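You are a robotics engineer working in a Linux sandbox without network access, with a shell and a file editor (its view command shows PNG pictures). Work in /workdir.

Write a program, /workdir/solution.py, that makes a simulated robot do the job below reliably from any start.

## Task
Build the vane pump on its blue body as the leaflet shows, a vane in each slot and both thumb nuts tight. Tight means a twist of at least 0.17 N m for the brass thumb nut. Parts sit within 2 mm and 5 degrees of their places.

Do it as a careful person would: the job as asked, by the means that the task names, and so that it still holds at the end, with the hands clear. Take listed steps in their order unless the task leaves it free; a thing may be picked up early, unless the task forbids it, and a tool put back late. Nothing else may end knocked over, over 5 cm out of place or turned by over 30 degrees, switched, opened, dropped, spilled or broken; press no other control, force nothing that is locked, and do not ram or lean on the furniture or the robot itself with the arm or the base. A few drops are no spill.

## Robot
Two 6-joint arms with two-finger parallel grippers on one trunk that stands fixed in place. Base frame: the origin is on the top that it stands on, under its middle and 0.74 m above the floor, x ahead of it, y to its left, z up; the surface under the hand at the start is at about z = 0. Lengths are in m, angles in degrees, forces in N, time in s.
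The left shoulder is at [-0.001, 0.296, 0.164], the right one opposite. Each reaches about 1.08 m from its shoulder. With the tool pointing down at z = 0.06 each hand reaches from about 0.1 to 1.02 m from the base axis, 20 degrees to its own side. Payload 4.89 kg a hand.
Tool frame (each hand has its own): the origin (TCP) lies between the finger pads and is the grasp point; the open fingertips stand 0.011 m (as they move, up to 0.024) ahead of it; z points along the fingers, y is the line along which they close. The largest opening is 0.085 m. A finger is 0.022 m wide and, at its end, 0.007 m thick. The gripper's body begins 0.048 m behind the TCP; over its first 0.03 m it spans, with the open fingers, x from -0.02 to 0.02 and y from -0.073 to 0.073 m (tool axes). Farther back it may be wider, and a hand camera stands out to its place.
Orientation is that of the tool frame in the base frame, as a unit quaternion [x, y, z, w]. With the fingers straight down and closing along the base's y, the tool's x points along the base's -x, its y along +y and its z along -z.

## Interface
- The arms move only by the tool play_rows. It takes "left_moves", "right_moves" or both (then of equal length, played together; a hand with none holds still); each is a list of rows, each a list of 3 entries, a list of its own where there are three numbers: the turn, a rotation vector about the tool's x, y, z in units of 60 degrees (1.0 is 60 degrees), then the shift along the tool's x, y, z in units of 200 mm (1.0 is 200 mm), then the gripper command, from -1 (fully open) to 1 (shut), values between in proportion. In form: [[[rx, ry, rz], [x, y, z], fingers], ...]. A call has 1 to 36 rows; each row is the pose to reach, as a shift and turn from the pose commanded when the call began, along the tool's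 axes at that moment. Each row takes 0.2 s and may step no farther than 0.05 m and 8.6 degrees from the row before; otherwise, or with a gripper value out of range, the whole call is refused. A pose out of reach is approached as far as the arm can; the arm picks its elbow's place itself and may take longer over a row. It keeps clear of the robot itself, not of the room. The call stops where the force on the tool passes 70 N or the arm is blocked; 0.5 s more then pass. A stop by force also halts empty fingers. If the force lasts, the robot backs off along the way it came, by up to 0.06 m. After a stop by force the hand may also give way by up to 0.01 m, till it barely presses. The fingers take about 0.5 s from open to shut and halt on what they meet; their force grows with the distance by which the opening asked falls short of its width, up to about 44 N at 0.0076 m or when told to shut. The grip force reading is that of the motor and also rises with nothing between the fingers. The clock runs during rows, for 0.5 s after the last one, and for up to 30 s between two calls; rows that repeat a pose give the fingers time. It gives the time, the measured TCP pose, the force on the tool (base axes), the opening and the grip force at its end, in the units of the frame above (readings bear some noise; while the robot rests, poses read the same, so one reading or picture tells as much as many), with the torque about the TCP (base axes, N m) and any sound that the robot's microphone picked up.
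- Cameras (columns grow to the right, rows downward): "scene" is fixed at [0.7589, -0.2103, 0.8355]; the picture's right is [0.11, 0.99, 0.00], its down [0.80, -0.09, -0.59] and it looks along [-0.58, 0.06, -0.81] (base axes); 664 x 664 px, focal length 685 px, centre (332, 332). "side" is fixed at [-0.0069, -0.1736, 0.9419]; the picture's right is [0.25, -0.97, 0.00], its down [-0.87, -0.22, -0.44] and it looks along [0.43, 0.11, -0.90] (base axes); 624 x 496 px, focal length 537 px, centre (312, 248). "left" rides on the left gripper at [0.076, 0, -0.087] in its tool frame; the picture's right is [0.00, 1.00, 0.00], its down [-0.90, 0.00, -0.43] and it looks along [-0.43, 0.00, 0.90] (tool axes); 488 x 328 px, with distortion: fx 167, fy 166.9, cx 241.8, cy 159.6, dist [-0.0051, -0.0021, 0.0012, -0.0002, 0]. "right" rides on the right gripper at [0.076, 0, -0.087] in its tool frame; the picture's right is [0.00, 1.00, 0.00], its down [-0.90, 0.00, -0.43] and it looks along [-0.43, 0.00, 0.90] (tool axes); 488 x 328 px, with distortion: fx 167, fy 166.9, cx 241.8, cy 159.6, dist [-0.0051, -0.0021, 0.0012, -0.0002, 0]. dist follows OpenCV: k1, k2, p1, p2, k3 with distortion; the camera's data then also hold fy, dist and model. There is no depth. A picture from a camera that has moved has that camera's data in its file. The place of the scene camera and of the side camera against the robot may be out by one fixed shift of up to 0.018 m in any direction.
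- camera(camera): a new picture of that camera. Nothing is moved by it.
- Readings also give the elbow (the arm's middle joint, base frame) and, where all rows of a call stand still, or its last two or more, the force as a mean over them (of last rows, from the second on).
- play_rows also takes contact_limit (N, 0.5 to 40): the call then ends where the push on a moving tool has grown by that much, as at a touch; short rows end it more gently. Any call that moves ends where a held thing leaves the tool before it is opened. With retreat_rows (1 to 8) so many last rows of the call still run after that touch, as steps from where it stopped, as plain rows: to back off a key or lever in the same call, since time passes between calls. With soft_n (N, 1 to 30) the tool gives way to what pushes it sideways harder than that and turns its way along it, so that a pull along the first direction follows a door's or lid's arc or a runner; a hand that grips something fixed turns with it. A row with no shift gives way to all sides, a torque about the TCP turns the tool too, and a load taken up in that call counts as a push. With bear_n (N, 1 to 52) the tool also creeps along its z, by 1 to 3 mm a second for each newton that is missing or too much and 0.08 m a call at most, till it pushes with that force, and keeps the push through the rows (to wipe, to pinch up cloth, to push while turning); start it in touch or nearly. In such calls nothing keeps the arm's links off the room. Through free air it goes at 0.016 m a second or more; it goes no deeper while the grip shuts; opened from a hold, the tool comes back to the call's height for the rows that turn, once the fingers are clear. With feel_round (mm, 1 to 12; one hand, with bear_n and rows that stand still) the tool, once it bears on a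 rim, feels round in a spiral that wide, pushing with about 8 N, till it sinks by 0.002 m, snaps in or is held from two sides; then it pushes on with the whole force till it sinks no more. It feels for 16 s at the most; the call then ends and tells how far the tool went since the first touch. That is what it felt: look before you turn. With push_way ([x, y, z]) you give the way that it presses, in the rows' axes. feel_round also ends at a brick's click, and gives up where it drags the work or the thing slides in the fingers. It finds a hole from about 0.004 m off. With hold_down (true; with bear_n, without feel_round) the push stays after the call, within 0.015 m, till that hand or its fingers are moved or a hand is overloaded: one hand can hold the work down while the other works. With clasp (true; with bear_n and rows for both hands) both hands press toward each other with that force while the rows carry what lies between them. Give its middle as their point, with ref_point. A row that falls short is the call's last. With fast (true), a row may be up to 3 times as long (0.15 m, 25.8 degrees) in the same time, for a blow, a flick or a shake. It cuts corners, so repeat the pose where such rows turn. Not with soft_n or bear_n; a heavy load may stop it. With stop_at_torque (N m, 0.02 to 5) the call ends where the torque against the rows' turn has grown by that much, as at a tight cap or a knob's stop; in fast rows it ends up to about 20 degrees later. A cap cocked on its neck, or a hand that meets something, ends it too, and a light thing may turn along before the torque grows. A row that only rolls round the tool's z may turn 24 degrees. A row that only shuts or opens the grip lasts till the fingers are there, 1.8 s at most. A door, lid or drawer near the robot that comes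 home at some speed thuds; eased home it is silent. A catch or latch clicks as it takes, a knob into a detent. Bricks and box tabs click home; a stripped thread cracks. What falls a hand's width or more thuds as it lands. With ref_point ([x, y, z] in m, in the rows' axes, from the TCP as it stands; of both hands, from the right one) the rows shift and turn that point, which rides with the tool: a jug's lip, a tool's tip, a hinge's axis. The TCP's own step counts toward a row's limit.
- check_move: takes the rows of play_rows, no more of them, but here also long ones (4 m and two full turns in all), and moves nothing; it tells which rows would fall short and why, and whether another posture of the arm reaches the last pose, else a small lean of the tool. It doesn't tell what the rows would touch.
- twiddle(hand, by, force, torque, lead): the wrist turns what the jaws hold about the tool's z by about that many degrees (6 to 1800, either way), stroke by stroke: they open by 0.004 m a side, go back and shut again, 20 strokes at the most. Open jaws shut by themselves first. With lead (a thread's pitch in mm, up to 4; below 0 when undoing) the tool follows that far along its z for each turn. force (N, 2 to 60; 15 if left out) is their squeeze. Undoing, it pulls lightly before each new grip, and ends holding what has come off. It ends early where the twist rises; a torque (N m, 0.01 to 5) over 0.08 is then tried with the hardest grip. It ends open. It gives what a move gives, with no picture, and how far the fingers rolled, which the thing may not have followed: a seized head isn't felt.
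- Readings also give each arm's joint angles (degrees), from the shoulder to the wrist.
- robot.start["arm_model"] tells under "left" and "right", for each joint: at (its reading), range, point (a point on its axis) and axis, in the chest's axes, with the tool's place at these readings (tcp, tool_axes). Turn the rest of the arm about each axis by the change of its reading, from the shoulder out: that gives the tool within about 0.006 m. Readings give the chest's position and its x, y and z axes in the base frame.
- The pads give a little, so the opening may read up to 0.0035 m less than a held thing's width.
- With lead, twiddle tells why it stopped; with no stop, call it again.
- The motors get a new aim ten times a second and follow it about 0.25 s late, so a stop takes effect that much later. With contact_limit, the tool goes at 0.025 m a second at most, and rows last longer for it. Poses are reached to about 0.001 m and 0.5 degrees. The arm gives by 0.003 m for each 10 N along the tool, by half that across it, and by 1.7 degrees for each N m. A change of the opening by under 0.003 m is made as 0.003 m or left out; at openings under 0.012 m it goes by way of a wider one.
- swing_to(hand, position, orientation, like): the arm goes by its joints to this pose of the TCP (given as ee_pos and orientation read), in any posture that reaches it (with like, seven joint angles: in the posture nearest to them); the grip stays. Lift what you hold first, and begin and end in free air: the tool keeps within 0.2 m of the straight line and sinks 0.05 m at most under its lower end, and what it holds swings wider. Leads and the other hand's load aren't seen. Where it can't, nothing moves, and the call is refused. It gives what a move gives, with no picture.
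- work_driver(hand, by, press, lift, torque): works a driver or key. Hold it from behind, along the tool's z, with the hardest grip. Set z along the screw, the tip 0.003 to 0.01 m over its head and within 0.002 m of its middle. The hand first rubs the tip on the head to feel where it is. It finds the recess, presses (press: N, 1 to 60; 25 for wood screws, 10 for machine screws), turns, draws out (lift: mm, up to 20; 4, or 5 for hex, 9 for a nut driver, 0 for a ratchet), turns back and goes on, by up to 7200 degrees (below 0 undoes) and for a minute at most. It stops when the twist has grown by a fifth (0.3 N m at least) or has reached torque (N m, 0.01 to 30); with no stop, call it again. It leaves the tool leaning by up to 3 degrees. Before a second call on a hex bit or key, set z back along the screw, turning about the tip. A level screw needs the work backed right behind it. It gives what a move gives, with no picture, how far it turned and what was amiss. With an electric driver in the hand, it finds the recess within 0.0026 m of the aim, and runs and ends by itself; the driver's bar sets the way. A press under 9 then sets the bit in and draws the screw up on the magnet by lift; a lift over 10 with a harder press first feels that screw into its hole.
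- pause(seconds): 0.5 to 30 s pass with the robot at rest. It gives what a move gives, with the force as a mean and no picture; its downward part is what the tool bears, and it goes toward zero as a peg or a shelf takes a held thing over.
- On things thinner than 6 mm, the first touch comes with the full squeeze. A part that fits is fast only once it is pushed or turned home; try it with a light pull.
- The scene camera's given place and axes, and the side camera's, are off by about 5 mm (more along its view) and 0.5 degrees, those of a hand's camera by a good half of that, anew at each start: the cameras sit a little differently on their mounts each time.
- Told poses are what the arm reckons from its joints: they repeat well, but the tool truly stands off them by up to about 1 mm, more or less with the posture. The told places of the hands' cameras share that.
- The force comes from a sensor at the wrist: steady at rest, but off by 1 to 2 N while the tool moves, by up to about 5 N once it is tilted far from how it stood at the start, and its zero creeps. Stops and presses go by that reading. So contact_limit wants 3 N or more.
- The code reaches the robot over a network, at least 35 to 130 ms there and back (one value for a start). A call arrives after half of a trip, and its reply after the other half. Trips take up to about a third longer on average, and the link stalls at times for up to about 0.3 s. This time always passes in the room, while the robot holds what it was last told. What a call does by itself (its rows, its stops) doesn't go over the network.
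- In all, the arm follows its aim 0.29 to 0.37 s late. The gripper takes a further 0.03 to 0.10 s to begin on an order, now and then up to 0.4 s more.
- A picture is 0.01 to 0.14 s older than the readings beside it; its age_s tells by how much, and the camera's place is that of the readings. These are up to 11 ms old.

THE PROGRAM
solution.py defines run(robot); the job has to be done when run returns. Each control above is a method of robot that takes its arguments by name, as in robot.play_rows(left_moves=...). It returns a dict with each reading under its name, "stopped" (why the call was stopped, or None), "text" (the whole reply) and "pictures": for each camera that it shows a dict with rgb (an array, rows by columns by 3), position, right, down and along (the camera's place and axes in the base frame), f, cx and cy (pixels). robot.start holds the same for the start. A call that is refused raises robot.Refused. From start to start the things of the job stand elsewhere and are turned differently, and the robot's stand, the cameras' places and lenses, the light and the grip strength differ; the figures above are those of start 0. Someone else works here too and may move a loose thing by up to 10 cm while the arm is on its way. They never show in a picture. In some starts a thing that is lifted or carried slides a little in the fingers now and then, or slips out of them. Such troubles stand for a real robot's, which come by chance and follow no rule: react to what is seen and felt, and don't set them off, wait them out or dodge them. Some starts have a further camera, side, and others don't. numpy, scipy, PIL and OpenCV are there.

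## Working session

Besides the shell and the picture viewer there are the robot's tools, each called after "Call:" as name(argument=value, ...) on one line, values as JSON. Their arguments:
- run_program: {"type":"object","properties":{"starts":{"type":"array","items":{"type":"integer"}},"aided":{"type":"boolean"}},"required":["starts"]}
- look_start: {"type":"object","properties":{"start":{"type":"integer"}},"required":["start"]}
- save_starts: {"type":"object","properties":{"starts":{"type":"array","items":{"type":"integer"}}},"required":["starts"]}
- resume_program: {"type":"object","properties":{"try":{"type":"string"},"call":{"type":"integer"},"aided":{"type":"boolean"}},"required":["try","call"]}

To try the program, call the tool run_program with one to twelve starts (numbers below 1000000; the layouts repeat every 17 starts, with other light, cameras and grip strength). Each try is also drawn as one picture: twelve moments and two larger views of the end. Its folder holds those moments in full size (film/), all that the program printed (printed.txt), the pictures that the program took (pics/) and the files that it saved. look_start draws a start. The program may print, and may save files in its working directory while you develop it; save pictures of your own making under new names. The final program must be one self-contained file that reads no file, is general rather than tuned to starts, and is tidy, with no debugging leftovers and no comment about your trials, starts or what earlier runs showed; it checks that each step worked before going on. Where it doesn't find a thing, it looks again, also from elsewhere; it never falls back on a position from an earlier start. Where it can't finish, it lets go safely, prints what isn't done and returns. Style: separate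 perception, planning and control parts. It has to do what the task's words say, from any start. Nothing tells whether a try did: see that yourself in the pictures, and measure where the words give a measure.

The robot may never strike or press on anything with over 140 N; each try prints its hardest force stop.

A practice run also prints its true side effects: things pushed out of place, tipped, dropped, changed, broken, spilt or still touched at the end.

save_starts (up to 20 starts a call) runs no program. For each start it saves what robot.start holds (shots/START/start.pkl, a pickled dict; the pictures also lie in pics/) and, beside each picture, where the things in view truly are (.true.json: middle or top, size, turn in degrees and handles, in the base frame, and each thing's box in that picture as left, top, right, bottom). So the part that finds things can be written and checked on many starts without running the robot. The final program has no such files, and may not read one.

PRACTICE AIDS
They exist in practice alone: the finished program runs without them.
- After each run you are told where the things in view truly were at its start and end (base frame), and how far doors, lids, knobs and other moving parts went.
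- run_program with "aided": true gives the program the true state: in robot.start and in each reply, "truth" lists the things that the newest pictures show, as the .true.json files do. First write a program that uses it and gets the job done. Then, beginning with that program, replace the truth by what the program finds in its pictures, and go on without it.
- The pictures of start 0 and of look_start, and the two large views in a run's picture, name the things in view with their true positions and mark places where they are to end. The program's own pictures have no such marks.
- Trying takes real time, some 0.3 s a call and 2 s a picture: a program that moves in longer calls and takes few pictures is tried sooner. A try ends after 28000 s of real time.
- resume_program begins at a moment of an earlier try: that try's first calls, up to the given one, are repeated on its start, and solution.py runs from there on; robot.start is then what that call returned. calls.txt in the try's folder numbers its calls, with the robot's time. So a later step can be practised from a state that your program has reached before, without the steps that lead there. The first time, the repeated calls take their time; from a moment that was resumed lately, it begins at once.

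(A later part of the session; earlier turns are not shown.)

```bash
cd /workdir/dev && ls && wc -l p*.py && cat p4_planning.py
```

```text
ba.py
base.py
build.py
cam.py
data.py
devlog.py
dm.py
dz.py
e1.py
e10.py
e10a.py
e11.py
e2.py
e3.py
e4.py
e5.py
e6.py
e7.py
e8.py
e9.py
lay.py
layouts.py
lib.py
m1.py
m2.py
m3.py
mont.py
old_p1.py
old_p2.py
old_p3.py
old_p4.py
old_p5.py
p1_shapes.py
p2_vision.py
p3_control.py
p4_planning.py
p5_job.py
pin.py
proto.py
proto2.py
proto3.py
proto4.py
protolib.py
slides.py
sub.py
t1.py
t10.py
t11.py
t12.py
t13.py
t14.py
t15.py
t16.py
t17.py
t18.py
t19.py
t2.py
t20.py
t21.py
t22.py
t23.py
t24.py
t25.py
t26.py
t27.py
t28.py
t3.py
t4.py
t5.py
t6.py
t7.py
t8.py
t9.py
tools.py
v.sh
v1.py
   334 p1_shapes.py
   423 p2_vision.py
   275 p3_control.py
   393 p4_planning.py
   769 p5_job.py
    23 pin.py
    82 proto.py
    10 proto2.py
    11 proto3.py
    32 proto4.py
    78 protolib.py
  2430 total


# ====================================================================================== PLANNING

CLEAR_HEIGHT = 116.0
LOOK_HEIGHT, TRAVEL_HEIGHT, SURVEY_HEIGHT = 140.0, 150.0, 200.0
FRONT_LIMIT, HOLE_PLAY, DRAG_LENGTH = 400.0, 1.6, 24.0
ALL_ROUND = tuple(range(0, 360, 30))
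UPRIGHT, ON_SIDE, ON_FACE, UPSIDE_DOWN = ORIGIN, pose(pitch=90), pose(roll=90), pose(pitch=180)


@dataclass(frozen=True, eq=False)
class Kind:
    """How a sort of part is gripped and seated.

    The fingertips come down to grip_height, at one of the grip_yaws; room is what the open fingers add to the width,
    and drop how far above its seat it may be let go. It looks the same after a turn by symmetry (0 if round).
    For a part that has fallen: the attitudes in which it comes to rest, each with such a turn, and the holds
    (heights, width and yaws, none if round) at which the pads can meet it.
    """
    name: str
    solid: Solid
    width: float
    grip_height: float
    symmetry: int
    spread: tuple
    attitudes: tuple
    holds: tuple
    grip_yaws: tuple = ALL_ROUND
    two_ended: bool = False
    room: float = 16.0
    drop: int = 0

    @property
    def thin(self):
        return self.width < 15

    def grasp(self, yaw, lean):
        """The tool's pose in the part's frame."""
        return pose(z=self.grip_height, yaw=yaw, pitch=lean) @ pose(z=fingertips(self.width)) @ DOWN

    def opening(self, width):
        return min(width + self.room, FULL_OPENING)

    def righted(self, place):
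        """The same pose, told with the upper end up where the ends are alike."""
        return self.solid.flipped(place) if self.two_ended and tilt_of(place) > 90 else place


RING_YAWS = (155, 335, 72.5, 252.5, 145, 325, 165, 345)
DOWELS = Kind("dowel", DOWEL, 7.8, 34.0, 0, ROUND, ((UPRIGHT, 0), (ON_SIDE, 180)),
              (((24, 32, 16, 40, 8), 7.8, ()),), two_ended=True)
SHAFTS = Kind("shaft", SHAFT, 12.0, 76.0, 60, GUIDED, ((UPRIGHT, 60), (UPSIDE_DOWN, 60), (ON_SIDE, 360)),
              (((45,), 16.5, ()), ((74, 86), 12.0, ()), ((16,), 13.8, ())))
RINGS = Kind("cam ring", RING, 80.0, 12.0, 360, FLAT, ((UPRIGHT, 360),), (((20,), 80.0, RING_YAWS),), RING_YAWS)
ROTORS = Kind("rotor", ROTOR, 53.4, 18.0, 60, FLAT, ((UPRIGHT, 60), (ON_SIDE, 180)),
              (((20, 6), 53.4, ()),), ALL_ROUND[1::2], two_ended=True, drop=16)
VANES = Kind("vane", VANE, 4.9, 16.0, 180, GUIDED, ((UPRIGHT, 180), (ON_FACE, 180), (ON_SIDE, 180)),
             (((19, 7, 22, 4, 13), 4.9, (0, 180)), ((19, 7, 22, 4, 13), 14.8, (90, 270))), (0, 180),
             two_ended=True, room=12.0, drop=19)
COVERS = Kind("cover", COVER, 27.5, 13.0, 360, FLAT, ((UPRIGHT, 360),), (((21,), 27.5, ()),), room=20.0)
NUTS = Kind("thumb nut", NUT, 21.4, 9.0, 0, ROUND, ((UPRIGHT, 0), (UPSIDE_DOWN, 0), (ON_SIDE, 360)),
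            (((17, 12), 21.4, ()),))
HOLDER_SLOTS = {DOWELS: HOLDER_DOWELS, SHAFTS: [HOLDER_SHAFT], VANES: HOLDER_VANES}


@dataclass(frozen=True, eq=False)
class Step:
    """One part to fit, in the body's frame: its seat, the height at which its foot first meets the pump,
    the height from which on it is guided, and the spot on its top that tells whether it is home."""
    name: str
    kind: Kind
    seat: np.ndarray
    entry: float
    guided: float
    spot: tuple


def askew_in(kind, slot, depth):
    """The poses in which a part may stay askew in a slot this deep: a rod leans, and a vane hangs by a corner."""
    if kind is VANES:
        corners = {angle: polar(8.2, -2 * angle) for angle in range(14, 83, 6)}
        return [slot @ pose(yaw=side) @ pose(x, 0, depth + z, pitch=angle) @ pose(x=-7.4)
                for side in (0, 180) for angle, (x, z) in corners.items()]
    poses, radius = [], kind.solid.points[kind.solid.points[:, 2] < depth, 0].max()
    for tilt in np.arange(11, 30, 240 / kind.solid.height):
        cosine, sine = polar(1.0, tilt)
        sunk = min((2 * radius * (1 - cosine) + HOLE_PLAY) / sine, depth / cosine)
        leaning = pose(radius + HOLE_PLAY / 2, 0, depth, pitch=tilt) @ pose(-radius, 0, -sunk)
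        poses += [slot @ pose(yaw=bearing) @ leaning @ pose(yaw=-bearing)
                  for bearing in np.linspace(0, 360, round(1.5 * kind.solid.height * sine), endpoint=False)]
    return poses


def is_alike(kind, place, other):
    """Whether a part lies about the same way at two poses."""
    miss = transform(place, kind.solid.middle) - transform(other, kind.solid.middle)
    alignment = place[:3, 2] @ other[:3, 2]
    return length(miss) < 4 and (abs(alignment) if kind.two_ended else alignment) > 0.98


def leaflet_steps():
    steps = [Step(f"dowel {n + 1}", DOWELS, pose(*hole, DOWEL_FOOT), BODY_TOP, BODY_TOP - 1.4, (0, 0, 48))
             for n, hole in enumerate(DOWEL_HOLES)]
    steps += [Step("shaft", SHAFTS, pose(z=SHAFT_FOOT), BODY_TOP, BODY_TOP - 15, (0, 0, 96)),
              Step("cam ring", RINGS, pose(z=BODY_TOP), STUD_TOP, BODY_TOP + 4, (*polar(35, 252), 26)),
              Step("rotor", ROTORS, pose(z=BODY_TOP), SHAFT_FOOT + 96, RING_TOP - 6, (*polar(28, 90), 26))]
    steps += [Step(f"vane {n + 1}", VANES, pose(*polar(VANE_CIRCLE, 60 * n), BODY_TOP, 60 * n), RING_TOP, RING_TOP - 5,
                   (7, 0, 26)) for n in range(6)]
    steps += [Step("cover", COVERS, pose(z=RING_TOP), SHAFT_FOOT + 96, RING_TOP + 3, (*polar(30, 252), 9))]
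    steps += [Step(f"thumb nut {n + 1}", NUTS, pose(*stud, COVER_TOP), STUD_TOP, STUD_TOP - 1.5, (0, 0, 21))
              for n, stud in enumerate(STUDS)]
    return steps


STEPS = leaflet_steps()


def bore_beyond(seat):
    """About how far from the shaft's axis the cam ring's bore lies, in line with a vane's seat."""
    return BORE.radius + BORE.centre @ seat[:2, 0]


@dataclass
class Plan:
    """How a hand moves a part: the tool's pose in the part's frame, the width between the pads,
    the part's pose at the end, and the height above that at which the hand lets go."""
    hand: Hand
    kind: Kind
    grasp: np.ndarray
    width: float
    goal: np.ndarray
    drop: float = 0.0

    @property
    def opening(self):
        return self.kind.opening(self.width)

    @property
    def held(self):
        """The part's pose while the hand holds it."""
        return self.hand.tool @ inverse(self.grasp)

    @property
    def carrying_height(self):
        """The tool's height at which the part passes over everything, however the hand is turned on the way."""
        points = transform(inverse(self.grasp), self.kind.solid.points)
        below = np.linalg.norm(points, axis=1).max() if lean_of(self.grasp) > 18 else points[:, 2].max()
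        return max(TRAVEL_HEIGHT, CLEAR_HEIGHT + below)


def clearance(tool, opening, obstacles):
    """About how far the gripper stays from the bench and from these (solid, pose) pairs."""
    corners, hulls = gripper_shape(round(opening))
    corners = transform(tool, corners)
    gap = corners[:, 2].min()
    for solid, place in obstacles:
        if gap > 0 and apart(place, tool) < solid.radius + 200:
            points = transform(inverse(tool) @ place, solid.points)
            gap = min(gap, solid.distance(transform(inverse(place), corners)).min(),
                      *((points @ planes[:, :3].T + planes[:, 3]).max(1).min() for planes in hulls))
    return float(gap)


def awkwardness(hand, tool):
    """Lower for an easy wrist, and for a hand that keeps back from what stands at the bench's far side."""
    front = transform(tool, gripper_shape(40)[0])[:, 0].max()
    return abs(hand.twist(tool)) / 60 + max(0.0, front - FRONT_LIMIT) / 15


def cheapest_first(options):
    return [option for _, option in sorted(options, key=lambda pair: pair[0])]


# ---- from the bench to the seat

def grasps(hand, kind, place, obstacles, leans):
    """The grasps of a standing part that touch nothing known, the easiest first."""
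    options, opening = [], kind.opening(kind.width)
    for yaw, lean in itertools.product(kind.grip_yaws, leans):
        grasp = kind.grasp(yaw, lean)
        if hand.may_reach(place @ grasp) and clearance(place @ grasp, opening, [(kind.solid, place)]) > 1.5:
            gap = clearance(place @ grasp, opening, obstacles)
            if gap > 1.5:
                options.append((awkwardness(hand, place @ grasp) + max(0.0, 7 - gap) + abs(lean), grasp))
    return cheapest_first(options)


def seatings(hand, kind, seat, grasp, obstacles):
    """A plan for each turn of the seat at which the hand has room to let go."""
    goals = [seat @ pose(yaw=yaw) for yaw in range(0, 360, kind.symmetry or 30)]
    for goal in sorted(goals, key=lambda goal: awkwardness(hand, goal @ grasp)):
        for drop in range((kind.drop + 1) * hand.may_reach(goal @ grasp)):
            tool = shifted(goal, z=drop) @ grasp
            if min(clearance(tool, opening, obstacles) for opening in (kind.width, kind.opening(kind.width))) > 1.5:
                yield Plan(hand, kind, grasp, kind.width, goal, drop)
                break


def fittings(hand, kind, place, seat, obstacles, leans):
    for grasp in grasps(hand, kind, place, obstacles, leans)[:16]:
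        yield from itertools.islice(seatings(hand, kind, seat, grasp, obstacles), 3)


def within_reach(plan, place):
    """Whether the arm can take the part at this pose and bring it to the plan's goal."""
    first, last = shifted(place, z=-2) @ plan.grasp, shifted(plan.goal, z=plan.drop) @ plan.grasp
    over_first, over_last = (at_height(tool, plan.carrying_height) for tool in (first, last))
    return plan.hand.reaches(over_first, first, over_first, over_last, last)


def centred(kind, grasp):
    """The grasp once the shut fingers have brought a standing part to their middle and in line with their pads."""
    grip = pose(z=kind.grip_height, yaw=180 * round(tool_yaw(grasp) / 180) if kind is VANES else tool_yaw(grasp))
    tool = inverse(grip) @ grasp
    return grip @ pose(tool[0, 3], 0, tool[2, 3], pitch=np.degrees(np.arctan2(-tool[0, 2], -tool[2, 2]))) @ DOWN


def plan_touch(hand, spot, obstacles):
    """The tool's pose with the shut fingertips on this spot, or None."""
    options = []
    for yaw, lean in itertools.product(range(0, 360, 15), (0, 8, 16)):
        tool = pose(*spot, yaw, lean) @ pose(z=fingertips(0)) @ DOWN
        if hand.may_reach(tool):
            gap = clearance(shifted(tool, z=5 + lean / 4), 0, obstacles)
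            if gap > 1.5:
                options.append((awkwardness(hand, tool) + max(0.0, 4 - gap) + lean, tool))
    return next((tool for tool in cheapest_first(options)[:40] if hand.reaches(at_height(tool, TRAVEL_HEIGHT), tool)), None)


def plan_stroke(hand, spots, obstacles):
    """The tool's poses, leaning alike, with one corner of the shut fingertips on each of these spots, or None."""
    options, corners = [], box_corners((-10.2, 10.2), (-5, 5), (fingertips(0),))
    for yaw, pitch, roll in itertools.product(range(0, 360, 15), (-8, 8), (-10, 10)):
        turn = pose(yaw=yaw, pitch=pitch, roll=roll) @ DOWN
        lowest = min(transform(turn, corners), key=lambda corner: corner[2])
        tools = [shifted(turn, *(spot - lowest)) for spot in spots]
        if all(map(hand.may_reach, tools)):
            gap = min(clearance(shifted(tool, z=5), 0, obstacles) for tool in tools)
            if gap > 1.5:
                options.append((awkwardness(hand, tools[0]) + max(0.0, 4 - gap), tools))
    return next((tools for tools in cheapest_first(options)[:40]
                 if hand.reaches(at_height(tools[0], TRAVEL_HEIGHT), *tools)), None)


# ---- from wherever a part lies to a free spot

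PAD_POSTURES = ((0, 0), (0, 8), (0, -8), (20, 11), (-20, -11), (-35, -11), (35, 11), (55, 11), (35, -11), (-35, 11))
PAD_DEPTHS = (8.0, 5.0, 3.3, 1.7)


def holds_at(kind, place):
    """Where the pads can meet a part in this attitude: frames in the part's own with y from pad to pad, and widths."""
    up = place[2, :3]
    level = np.degrees(np.arctan2(up[1], up[0]))
    round_yaws = ALL_ROUND if abs(up[2]) > 0.94 else (level, level + 180)
    holds = [(pose(z=z, yaw=yaw), width) for heights, width, yaws in kind.holds for z in heights
             for yaw in yaws or round_yaws]
    if kind.solid.height < 50:
        yaw = 90 * round(level / 90) if kind is VANES else level
        holds += [(pose(*kind.solid.middle, yaw, roll=roll), kind.solid.height) for roll in (90, -90)]
    return [(hold, width) for hold, width in holds if abs(up @ hold[:3, 1]) < 0.45]


def pinches(hand, kind, place, obstacles):
    """The grasps of a part in any attitude that touch nothing known, as hold, width and grasp, the surest first.

    A leaning hand takes the part with the lowest corner of its pads, so that it can turn it on the way.
    """
    options = []
    for (hold, width), (lean, across) in itertools.product(holds_at(kind, place), PAD_POSTURES):
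        down = -(place @ hold)[2, :3]
        upright = hold @ pose(pitch=np.degrees(np.arctan2(down[0], down[2])))
        for depth in PAD_DEPTHS:
            grasp = upright @ pose(z=depth, pitch=lean) @ pose(across, 0, -fingertips(width))
            tool, opening = place @ grasp, kind.opening(width)
            if not hand.may_reach(tool):
                break
            if clearance(tool, opening, [(kind.solid, place)] + obstacles) > 0.4:
                cramped = max(0.0, 3.4 - clearance(shifted(tool, z=3), opening, obstacles))
                off_middle = length(place_of(hold) - kind.solid.middle)
                cost = (awkwardness(hand, tool) / 2 + 2 * cramped + off_middle / 10 + 8 / depth + abs(across) / 10
                        + 3 * (width == kind.solid.height))
                options.append((cost, (hold, width, grasp)))
                break
    return cheapest_first(options)


def free_spots(hands, body, solid, near, obstacles):
    """Spots on the bench round the pump with room for a part, the roomiest and nearest to a place first."""
    options = []
    for x, y in itertools.product(range(160, 401, 40), range(-280, 281, 40)):
        spot = np.array([x, body[1, 3] + y])
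        room = min(other.distance(transform(inverse(at), [[*spot, 3]]))[0] for other, at in obstacles)
        reaching = sum(290 < length(spot - hand.base) < 860 for hand in hands)
        if reaching and room > solid.radius + 22 and x + max(solid.radius, solid.height / 2) < LEAFLET_FOOT - 25:
            options.append((apart(spot, near) - 3 * min(room, 90) - 150 * reaching, spot))
    return cheapest_first(options)


def can_be_stood_up(hand, kind, place, obstacles):
    """Whether the hand has room to lean toward the upper end of a part that lies at this pose."""
    bearing = np.degrees(np.arctan2(place[1, 2], place[0, 2]))
    tools = (pose(*transform(place, kind.solid.middle)[:2], 10, bearing + 180 * end, 55) @ pose(z=24) @ DOWN
             for end in range(1 + kind.two_ended))
    return any(hand.may_reach(tool) and clearance(shifted(tool, z=10), 35, obstacles) > 6 for tool in tools)


def settings_down(hand, kind, hold, width, grasp, tilt, spots, obstacles):
    """Plans that set a held part on one of the spots, with its axis this far from upright."""
    turns = [pose(pitch=pitch) @ inverse(at_height(hold, 0)) for pitch in (0, 90, 180, 270)]
    spare = 3.0 if tilt == 0 else -3.0
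    for turn in turns:
        rest = kind.solid.resting(turn)
        if (abs(tilt_of(kind.righted(rest)) - tilt) < 1 and lean_of(rest @ grasp) < 58
                and clearance(shifted(rest, z=-spare) @ grasp, width, []) > 0):
            for spot in spots:
                goals = [pose(*spot, 0, yaw) @ rest for yaw in ALL_ROUND]
                goals = cheapest_first((awkwardness(hand, goal @ grasp), goal) for goal in goals
                                       if hand.may_reach(goal @ grasp))
                clear = (goal for goal in goals if (tilt != 90 or can_be_stood_up(hand, kind, goal, obstacles))
                         and clearance(shifted(goal, z=10) @ grasp, kind.opening(width), obstacles) > 6
                         and gap_to(kind.solid, goal, obstacles) > 15)
                yield from (Plan(hand, kind, grasp, width, goal) for goal in itertools.islice(clear, 2))


def relocations(hand, kind, place, grips, tilt, spots, obstacles):
    """Plans for these grips. A part that is held far from its middle sags, so that it can't be stood up that way."""
    for hold, width, grasp in grips:
        if tilt or tilt_of(place) < 45 or length(place_of(hold) - kind.solid.middle) < 20:
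            yield from itertools.islice(settings_down(hand, kind, hold, width, grasp, tilt, spots, obstacles), 4)


def straightenings(hand, kind, under_top, upright, obstacles):
    """Plans for the open fingers to come down round a leaning rod's top and to push it over its hole."""
    way = place_of(inverse(upright) @ under_top)
    for off, side, rise in itertools.product((0, 15, -15, 30, -30), (90, -90), (0, 6)):
        grasp = pose(z=rise) @ kind.grasp(np.degrees(np.arctan2(way[1], way[0])) + side + off, 0)
        plan = Plan(hand, kind, grasp, kind.width + 8, upright)
        if all(hand.may_reach(at @ grasp) and clearance(at @ grasp, plan.opening, obstacles) > 2
               for at in (under_top, upright)):
            yield plan


def drags(hand, kind, place, obstacles):
    """Plans that draw a part toward the open with the shut fingertips on its top, for when no grip has room."""
    def gap(share, bearing):
        return gap_to(kind.solid, shifted(place, *polar(share * DRAG_LENGTH, bearing)), obstacles)

    middle, top = transform(place, kind.solid.middle), transform(place, kind.solid.points)[:, 2].max()
    bearings = cheapest_first((-gap(1, bearing) - gap(2, bearing) / 4, bearing) for bearing in range(0, 360, 15)
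                              if min(gap(0.3, bearing), gap(0.6, bearing), gap(1, bearing)) > gap(0, 0) - 1)
    for bearing, ahead, lean, yaw in itertools.product(bearings[:5], (0, 5), (0, 15, 30), (0, 180, 90, 270, 45, 135, 225, 315)):
        tip = pose(*(middle[:2] + polar(ahead, bearing)), top, bearing + yaw, lean)
        grasp = inverse(place) @ tip @ pose(z=fingertips(0)) @ DOWN
        goal = shifted(place, *polar(DRAG_LENGTH, bearing))
        if all(hand.may_reach(at @ grasp) and clearance(shifted(at, z=1 + lean / 5) @ grasp, 0, obstacles) > 0.5
               for at in (place, goal)):
            yield Plan(hand, kind, grasp, 0.0, goal)


# ---- where to look from

def viewpoints(hand, spot, height, yaws, obstacles):
    """The poses within reach from which the hand's camera sees this spot on the bench, the easiest first."""
    options, leeway = [], min(60.0, 12 + height / 3)
    for yaw, off in itertools.product(yaws, (0, -leeway, leeway)):
        tool = tool_pose(*(spot + polar(50 + off, yaw)), height, yaw)
        if hand.may_reach(tool) and keeps_off_leaflet(transform(tool, gripper_shape(FULL_OPENING)[0])):
            options.append((awkwardness(hand, tool) + abs(off) / 20, tool))
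    return (tool for tool in cheapest_first(options)[:8]
            if (height >= LOOK_HEIGHT or clearance(tool, FULL_OPENING, obstacles) > 12)
            and hand.reaches(at_height(tool, max(height, TRAVEL_HEIGHT + 30)), tool))


def calibration_poses(hand, spot):
    """Poses round a spot with the wrist turned three ways, which show where the camera sits on the tool."""
    for twist, ahead in ((-110, 0), (-110, 60), (0, 60), (0, 0), (110, 0), (110, 60)):
        yaw = hand.heading(tool_pose(*spot, 0, 0)) + twist
        away = spot + polar(ahead, yaw) - hand.base
        tool = tool_pose(*(hand.base + away * max(1.0, 260 / length(away))), LOOK_HEIGHT, yaw)
        if hand.reaches(tool):
            yield tool


def search_spots(trail, body):
    """Spots to look at for a lost part: along its trail, then all over the work area from there outward."""
    grid = [np.array([x, body[1, 3] + y]) for x in (150, 290, 430) for y in range(-450, 451, 150)]
    spots = []
    for spot in trail + sorted(grid, key=lambda spot: min(apart(spot, near) for near in trail)):
        if all(apart(spot, earlier) > 85 for earlier in spots):
            spots.append(spot)
    return spots
```

```bash
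cd /workdir/dev && cat p5_job.py | sed -n 1,400p
```

```text
# ====================================================================================== THE JOB

THREAD_PITCH, NUT_TORQUE, NUT_TRIED, NUT_TIGHT = 1.25, 0.25, 0.215, 0.19
ATTEMPTS, HOME_WITHIN, THICK_END = 24, 1.6, 12.9
SURE, UNSURE = 0.55, 0.28


class Hopeless(Exception):
    """The job can't be carried on."""


@dataclass(eq=False)
class Part:
    """A loose part. place is None while it is lost or carried, and slot is its pose in the holder while it stands there.

    For the search: the spots where it has lately been, the best of the unsure sightings, and where tries have failed.
    """
    kind: Kind
    slot: np.ndarray = None
    place: np.ndarray = None
    last_place: np.ndarray = None
    trail: list = field(default_factory=list)
    hunch: Fit = None
    failed_at: list = field(default_factory=list)
    mishaps: int = 0

    @property
    def standing(self):
        return self.place is not None and tilt_of(self.place) < 3

    def lose(self):
        if self.place is not None:
            self.trail.insert(0, transform(self.place, self.kind.solid.middle)[:2])
            self.last_place, self.place, self.slot, self.hunch = self.place, None, None, None

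    def trust_hunch(self, bar):
        if self.place is None and self.hunch and self.hunch.score > bar:
            self.place = self.kind.righted(self.hunch.pose)
            dev("   => ", show(self.place), round(self.hunch.score, 2), true_note(self.kind, self.place))  # DEV

    def doubt(self, place):
        """What speaks against a pose: the tries that have already failed there."""
        middle = transform(place, self.kind.solid.middle)
        return 0.08 * sum(apart(middle, spot) < 15 for spot in self.failed_at)


class Bench:
    """The hands, and what is known of where things are. Each hand has its own pose of the body."""

    def __init__(self, robot):
        self.hands = [Hand(robot, "left"), Hand(robot, "right")]
        self.hand = self.hands[0]
        self.bodies = {}
        self.holder = None
        self.parts = [Part(kind, slot) for kind, slots in HOLDER_SLOTS.items() for slot in slots]
        self.parts += [Part(kind) for kind in (ROTORS, COVERS, RINGS, NUTS, NUTS)]
        self.fitted = {}

    @property
    def body(self):
        return self.bodies[self.hand]

    def use(self, hand):
        for other in self.hands:
            if other is not hand:
                other.park()
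        hand.unpark()
        self.hand = hand

    def ready_hands(self):
        """The calibrated hands, the one at work first."""
        return sorted(self.bodies, key=lambda hand: hand is not self.hand)

    def pump(self):
        return [(BODY, ORIGIN)] + [(step.kind.solid, place) for step, place in self.fitted.items()]

    def kit(self):
        return [(HOLDER, ORIGIN)] + [(part.kind.solid, part.slot) for part in self.parts if part.slot is not None]

    def things(self, *but):
        """All that is known to be on the bench, as (solid, pose) pairs."""
        things = [(solid, self.body @ place) for solid, place in self.pump()]
        things += [(part.kind.solid, part.place) for part in self.parts if part not in but and part.place is not None]
        return things + ([] if self.holder is None or HOLDER in but else [(HOLDER, self.holder)])

    def beside_kit(self):
        return self.things(HOLDER, *(part for part in self.parts if part.slot is not None))

    def set_holder(self, place):
        self.holder = place
        for part in self.parts:
            if part.slot is not None:
                part.place = None if place is None else place @ part.slot

    def empty_slots(self, kind):
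        return [slot for slot in HOLDER_SLOTS.get(kind, [])
                if self.holder is not None and not any(part.slot is slot for part in self.parts)]

    def askew_poses(self, kind, spot, half):
        """The poses near a spot in which a part may be caught in a slot of the holder or of the rotor."""
        slots = [(self.holder @ slot, HOLDER_TOP - HOLDER_FLOOR) for slot in self.empty_slots(kind)]
        step = STEPS[len(self.fitted)]
        if kind is VANES and step.kind is VANES:
            slots += [(self.body @ step.seat @ pose(x=outward), RING_TOP - BODY_TOP) for outward in (0, 3)]
        return [place for slot, depth in slots if apart(slot, spot) < half for place in askew_in(kind, slot, depth)]

    def hole_of(self, part):
        """The hole in the holder in which a rod leans, or None."""
        return next((slot for slot in self.empty_slots(part.kind) if part.kind is not VANES and tilt_of(part.place) < 35
                     and length(place_of(self.holder @ slot) - place_of(part.place)) < 9), None)

    def surfaces(self, spot, half):
        """The level surfaces within a square on which a part may come to rest, as centre, half width and height."""
        tops = [PLATE_TOP, BODY_TOP] + [{RINGS: RING_TOP, COVERS: COVER_TOP}[step.kind] for step in self.fitted
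                                        if step.kind in (RINGS, COVERS)]
        raised = [(self.body, 70, top) for top in tops] + [(self.holder, 85, HOLDER_TOP)] * (self.holder is not None)
        return [(spot, half, 0.0)] + [(spot, half, top) if half < size else (spot_of(frame), size, top)
                                      for frame, size, top in raised if apart(frame, spot) < half + size]

    def in_work_area(self, place):
        return (place[0, 3] > 0 and apart(place, self.body) < 600
                and all(apart(place, base) > 100 for base in [ORIGIN] + [hand.base for hand in self.hands]))

    def oddity(self, kind, place):
        """What speaks against a small part out here, where the leaflet's stand and other jobs' things look like one."""
        middle = transform(place, kind.solid.middle)
        front = max([LEAFLET_FOOT - 10] + [transform(at, solid.points)[:, 0].max() + 10 for solid, at in self.things()
                                           if solid is HOLDER])
        return 0.3 * (kind.thin and middle[0] > front or kind.width < 25 and apart(middle, self.body) > 470)

    def next_part(self, kind):
        """The part of this kind to go on with: one on the pump, else the easiest to take."""
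        def order(part):
            on_pump = any(apart(near, self.body) < 60 for near in (part.trail[:1] if part.place is None else [part.place]))
            return part.mishaps // 4, not on_pump, part.place is None, not part.standing, part.slot is not None

        return min((part for part in self.parts if part.kind is kind), key=order)


class Scout:
    """Finds things with the hands' cameras and keeps the bench up to date."""

    def __init__(self, bench):
        self.bench = bench

    def look_over(self, spot, heights, yaws, obstacles=()):
        """A picture of a spot, in a list, from the first of these heights at which the hand has room; else none."""
        hand = self.bench.hand
        tool = next((tool for height in heights for tool in viewpoints(hand, spot, height, yaws, obstacles)), None)
        if tool is None:
            return []
        hand.set_opening(FULL_OPENING)
        try:
            hand.travel(at_height(tool, max(tool[2, 3], LOOK_HEIGHT)), TRAVEL_HEIGHT)
        except OutOfReach:
            return []
        if tool[2, 3] < LOOK_HEIGHT and hand.feel(tool, limit=6):
            hand.rise(15)
        return [hand.look()]

    def look_round(self, spot, heights=(LOOK_HEIGHT, SURVEY_HEIGHT), obstacles=()):
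        """Pictures of a spot from three sides."""
        hand = self.bench.hand
        yaws = hand.heading(tool_pose(*spot, 0, 0)) + np.array([0, -25, 25])
        twists = (110, 0, -110) if hand.twist(hand.aim) > 0 else (-110, 0, 110)
        views = [view for twist in twists for view in self.look_over(spot, heights, yaws + twist, obstacles)]
        hand.rise_to(LOOK_HEIGHT)
        return views

    def calibrate(self, guess):
        """Fits the body and the camera's mount together; returns whether the pictures bear them out."""
        hand, views = self.bench.hand, []
        for tool in calibration_poses(hand, spot_of(guess)):
            hand.move(tool) if views else hand.travel(tool, TRAVEL_HEIGHT)
            views.append(hand.look())
        if len(views) < 4:
            return False
        pieces = [(BODY, ORIGIN)]
        [[(_, guess)]] = search_poses(pieces, views[2:3], place_of(guess), 30, yaw_of(guess) + np.arange(-4, 5, 2), 1)
        fit = fit_pose(pieces, guess, views, reaches=(5, 4, 3) + WIDE, calibrate=True)
        hand.mount.calibrated = True
        fit = fit_pose(pieces, fit.pose, views, reaches=NARROW, calibrate=True)
        dev("calibrated", hand.side, len(views), show(fit.pose), round(fit.score, 2), hand.mount.error.round(4))  # DEV
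        if fit.score < 0.45:
            hand.mount.reset()
            return False
        self.bench.bodies[hand] = fit.pose
        return True

    def find_body(self):
        """Sweeps the bench till the body is found; returns the pictures round it."""
        bench = self.bench
        for x, hand in itertools.product((290, 220), bench.hands):
            bench.use(hand)
            views = [view for y in range(850, -451, -130)
                     for view in self.look_over(np.array([x, y * hand.outward]), (SURVEY_HEIGHT,), (-90, 90))]
            if any(self.calibrate(fit.pose) for fit in find_poses([(BODY, ORIGIN)], views, 360)[:2] if fit.score > 0.25):
                return [view for view in views if abs(view.middle[1] - bench.body[1, 3]) < 500]
        raise Hopeless("the pump's body wasn't found")

    def survey(self):
        bench = self.bench
        for hand in sorted(bench.hands, key=lambda hand: -hand.tool[1, 3] * hand.outward):
            hand.park()
        views = self.find_body()
        self.find_holder(views)
        for part in bench.parts:
            if part.slot is None:
                self.pick_out(part, views)
        first, guess = bench.hand, bench.body
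        for hand in bench.hands:
            if hand is not first and hand.may_reach(hand.upright(*place_of(guess))):
                bench.use(hand)
                if not self.calibrate(guess):
                    bench.use(first)

    def find_holder(self, views):
        bench = self.bench
        bench.set_holder(None)
        fits = find_poses(bench.kit(), views, 360, FLAT, bench.things())
        dev("kit", [(show(fit.pose), round(fit.score, 2)) for fit in fits[:2]])  # DEV
        if fits and fits[0].score > 0.33:
            bench.set_holder(fits[0].pose)

    def pick_out(self, part, views):
        kind, bench = part.kind, self.bench
        fits = find_poses([(kind.solid, ORIGIN)], views, kind.symmetry, kind.spread, bench.things(), 8)
        fits = [fit for fit in fits if apart(fit.pose, bench.body) < 520]
        dev("found", kind.name, [(place_of(f.pose)[:2].round(), round(f.score, 2)) for f in fits[:3]])  # DEV
        if fits and fits[0].score > (0.6 if kind is NUTS else 0.42):
            part.place = fits[0].pose

    def locate(self, part, views):
        """Corrects the pose of a standing part from pictures taken on the way down to it."""
        bench, kind = self.bench, part.kind
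        if part.slot is not None:
            fit = fit_pose(bench.kit(), bench.holder, views[-1:], FLAT, bench.beside_kit())
        else:
            fit = fit_pose([(kind.solid, ORIGIN)], part.place, views, kind.spread, bench.things(part))
        dev("  located", views[-1].index, show(fit.pose), round(fit.score, 2), round(fit.seen), true_note(kind, fit.pose @ (ORIGIN if part.slot is None else part.slot)))  # DEV
        if fit.score < (0.25 if kind.thin and part.slot is None else 0.35):
            raise Trouble(f"the {kind.name} isn't at its place")
        if part.slot is not None:
            bench.set_holder(fit.pose)
        else:
            part.place = fit.pose

    def confirm(self, part, place, views):
        """How well the pictures bear out a part about at this pose."""
        solid, others = part.kind.solid, self.bench.things(part)
        spread = part.kind.spread if tilt_of(place) < 3 else FLAT
        return evidence(solid, fit_part(solid, place, views, spread, others, NARROW).pose, views, others)

    def take_stock(self, spot):
        """Looks round a spot, gives up the poses that no longer hold and finds the lost parts there."""
        bench, views = self.bench, []
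        for hand in sorted(bench.ready_hands(), key=lambda hand: not hand.is_at_ease(spot)):
            if len(views) < 2 and 140 < length(spot - hand.base) < 930:
                bench.use(hand)
                views = self.look_round(spot)
        dev("  stock", spot.round(), [view.index for view in views])  # DEV
        if len(views) < 2:
            return
        if bench.holder is None:
            self.find_holder(views)
        elif apart(bench.holder, spot) < 170:
            fit = fit_pose(bench.kit(), bench.holder, views, FLAT, bench.beside_kit())
            dev("  holder", show(fit.pose), round(fit.score, 2))  # DEV
            bench.set_holder(fit.pose) if fit.score > 0.35 else self.find_holder(views)
        for part in bench.parts:
            if part.place is not None and apart(part.place, spot) < 110:
                fit = self.confirm(part, part.place, views)
                dev("   check", part.kind.name, spot_of(part.place).round(), round(fit.score, 2), round(fit.seen))  # DEV
                if fit.score < 0.14 and fit.seen > 30:
                    part.lose()
        for part in bench.parts:
            if part.place is None and part.slot is None:
                self.find_in_place(part, views) or self.find_fallen(part, views, spot)

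    def find_in_place(self, part, views):
        """Whether a lost part stands in the holder or where it last stood."""
        bench = self.bench
        for slot in bench.empty_slots(part.kind):
            fit = self.confirm(part, bench.holder @ slot, views)
            dev("   slot", part.kind.name, spot_of(fit.pose).round(), round(fit.score, 2), round(fit.seen))  # DEV
            rivals = (evidence(part.kind.solid, place, views, bench.things()).score
                      for place in bench.askew_poses(part.kind, fit.pose, 10))
            if (fit.score - part.doubt(fit.pose) / 2 > 0.4 and apart(fit.pose, bench.holder @ slot) < 2
                    and all(fit.score > rival for rival in rivals)):
                part.place, part.slot = bench.holder @ slot, slot
                return True
        if part.last_place is not None and tilt_of(part.last_place) < 3:
            fit = self.confirm(part, part.last_place, views)
            dev("   last", part.kind.name, spot_of(fit.pose).round(), round(fit.score, 2), round(fit.seen))  # DEV
            if fit.score - part.doubt(fit.pose) > 0.6:
                part.place = fit.pose
        return part.place is not None

    def find_fallen(self, part, views, spot):
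        """Picks out the likeliest poses of a part that may lie anyhow, and makes sure from close by."""
        bench, kind = self.bench, part.kind
        others, tried = bench.things(), []

        def candidates(pictures, centre, half, *guesses):
            fits = resting_fits(kind.solid, kind.attitudes, pictures, bench.surfaces(centre, half), others,
                                bench.in_work_area, [*guesses, *bench.askew_poses(kind, centre, half)])
            fits = [Fit(f.pose, f.score - part.doubt(f.pose) - bench.oddity(kind, f.pose), f.seen) for f in fits]
            dev("   fits", kind.name, [v.index for v in pictures], [(transform(f.pose, kind.solid.middle).round().astype(int).tolist(), round(tilt_of(f.pose)), round(f.score, 2), round(f.seen)) for f in fits[:4]], true_all(kind))  # DEV
            return best_first(fits)

        best = part.hunch or Fit(None, UNSURE, 0.0)
        for fit in candidates(views, spot, 160):
            middle = transform(fit.pose, kind.solid.middle)[:2]
            if fit.score > max(UNSURE, best.score - 0.1) and len(tried) < 3 and all(apart(middle, t) > 30 for t in tried):
                tried.append(middle)
                close = self.look_round(middle, (45, 70, 100, LOOK_HEIGHT), others + [(kind.solid, fit.pose)])
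                closer = candidates(close, middle, 35, fit.pose) if len(close) > 1 else [fit]
                if closer and closer[0].score > UNSURE and is_alike(kind, closer[0].pose, fit.pose):
                    closer[0].score = max(closer[0].score, fit.score)
                best = best_first([best] + closer)[0]
        if best.pose is not None:
            part.hunch = best
            part.trust_hunch(SURE)

    def search(self, part):
        """Looks from spot to spot for a lost part, and makes do with a less sure sighting the longer that takes."""
        bench = self.bench
        for _ in range(2):
            for count, spot in enumerate(search_spots(part.trail or [spot_of(bench.body)], bench.body), 1):
                self.take_stock(spot)
                part.trust_hunch(SURE - 0.03 * count)
                if part.place is not None:
                    return
            part.failed_at.clear()
        raise Hopeless(f"a {part.kind.name} wasn't found")


class Fitter:
    """Moves the parts: takes them, seats them, stands up what has fallen and checks each step."""

    def __init__(self, bench, scout):
        self.bench, self.scout = bench, scout
        self.part = self.plan = None
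        self.misses = []

    @property
    def hand(self):
        return self.bench.hand

    def holds(self):
        return self.plan is not None and -3.6 < self.hand.opening - self.plan.width < 2.5

    def has_failed(self, hand, tool):
        """Whether the hand has twice come away empty from about this pose."""
        return sum(other is hand and length(place_of(tool) - place_of(missed)) < 10
                   and length(turn_of(tool @ inverse(missed))) < 25 for other, missed in self.misses) >= 2

    def first_possible(self, place, plans_of):
        """The first of either hand's plans for a part at this pose that the arm can carry out, or None."""
        for hand in self.bench.ready_hands():
            plans = (plan for plan in plans_of(hand) if not self.has_failed(hand, place @ plan.grasp))
            for plan in itertools.islice(plans, 60):
                self.bench.use(hand)
                if within_reach(plan, place):
                    dev("  plan", hand.side, "grasp", show(plan.grasp @ DOWN), "w", plan.width, "goal", show(plan.goal), "drop", plan.drop, "leans", round(lean_of(place @ plan.grasp)), round(lean_of(plan.goal @ plan.grasp)))  # DEV
                    return plan
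        return None

    # ---- taking and letting go

    def grip(self, part, plan):
        """Shuts the fingers on a part; returns False, with an empty hand, if it is the other end of the shaft."""
        hand, kind = self.hand, part.kind
        self.part = part
        self.misses.append((hand, part.place @ plan.grasp))
        hand.set_opening(plan.opening)
        hand.travel(at_height(part.place @ plan.grasp, LOOK_HEIGHT + 4), TRAVEL_HEIGHT)
        if part.standing:
            views = [hand.look()]
            self.scout.locate(part, views)
            close = shifted(part.place @ plan.grasp, z=kind.solid.height - kind.grip_height + 8)
            if close[2, 3] < LOOK_HEIGHT - 14:
                if hand.feel(close, limit=7):
                    raise Trouble(f"something is in the way above the {kind.name}")
                self.scout.locate(part, views + [hand.look()])
        tool = hand.unturned(part.place @ plan.grasp, np.array([0, 0, fingertips(plan.width)]))
        over = at_height(tool, min(tool[2, 3] + 25, hand.aim[2, 3] - 4))
        if hand.feel(at_height(tool, hand.aim[2, 3] - 4), over, tool, limit=6):
            say(hand, f"touched {place_of(hand.tool) - place_of(tool)}")  # DEV
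            if hand.tool[2, 3] > tool[2, 3] + 2:
                raise Trouble(f"the fingers met something beside the {kind.name}")
            hand.rise(1.0)
        self.plan = plan
        hand.set_opening(0) if part.standing else self.pinch(part, plan, tool)
        say(hand, "shut")  # DEV
        if not self.holds():
            raise Trouble(f"the {kind.name} isn't between the fingers")
        self.misses.pop()
```

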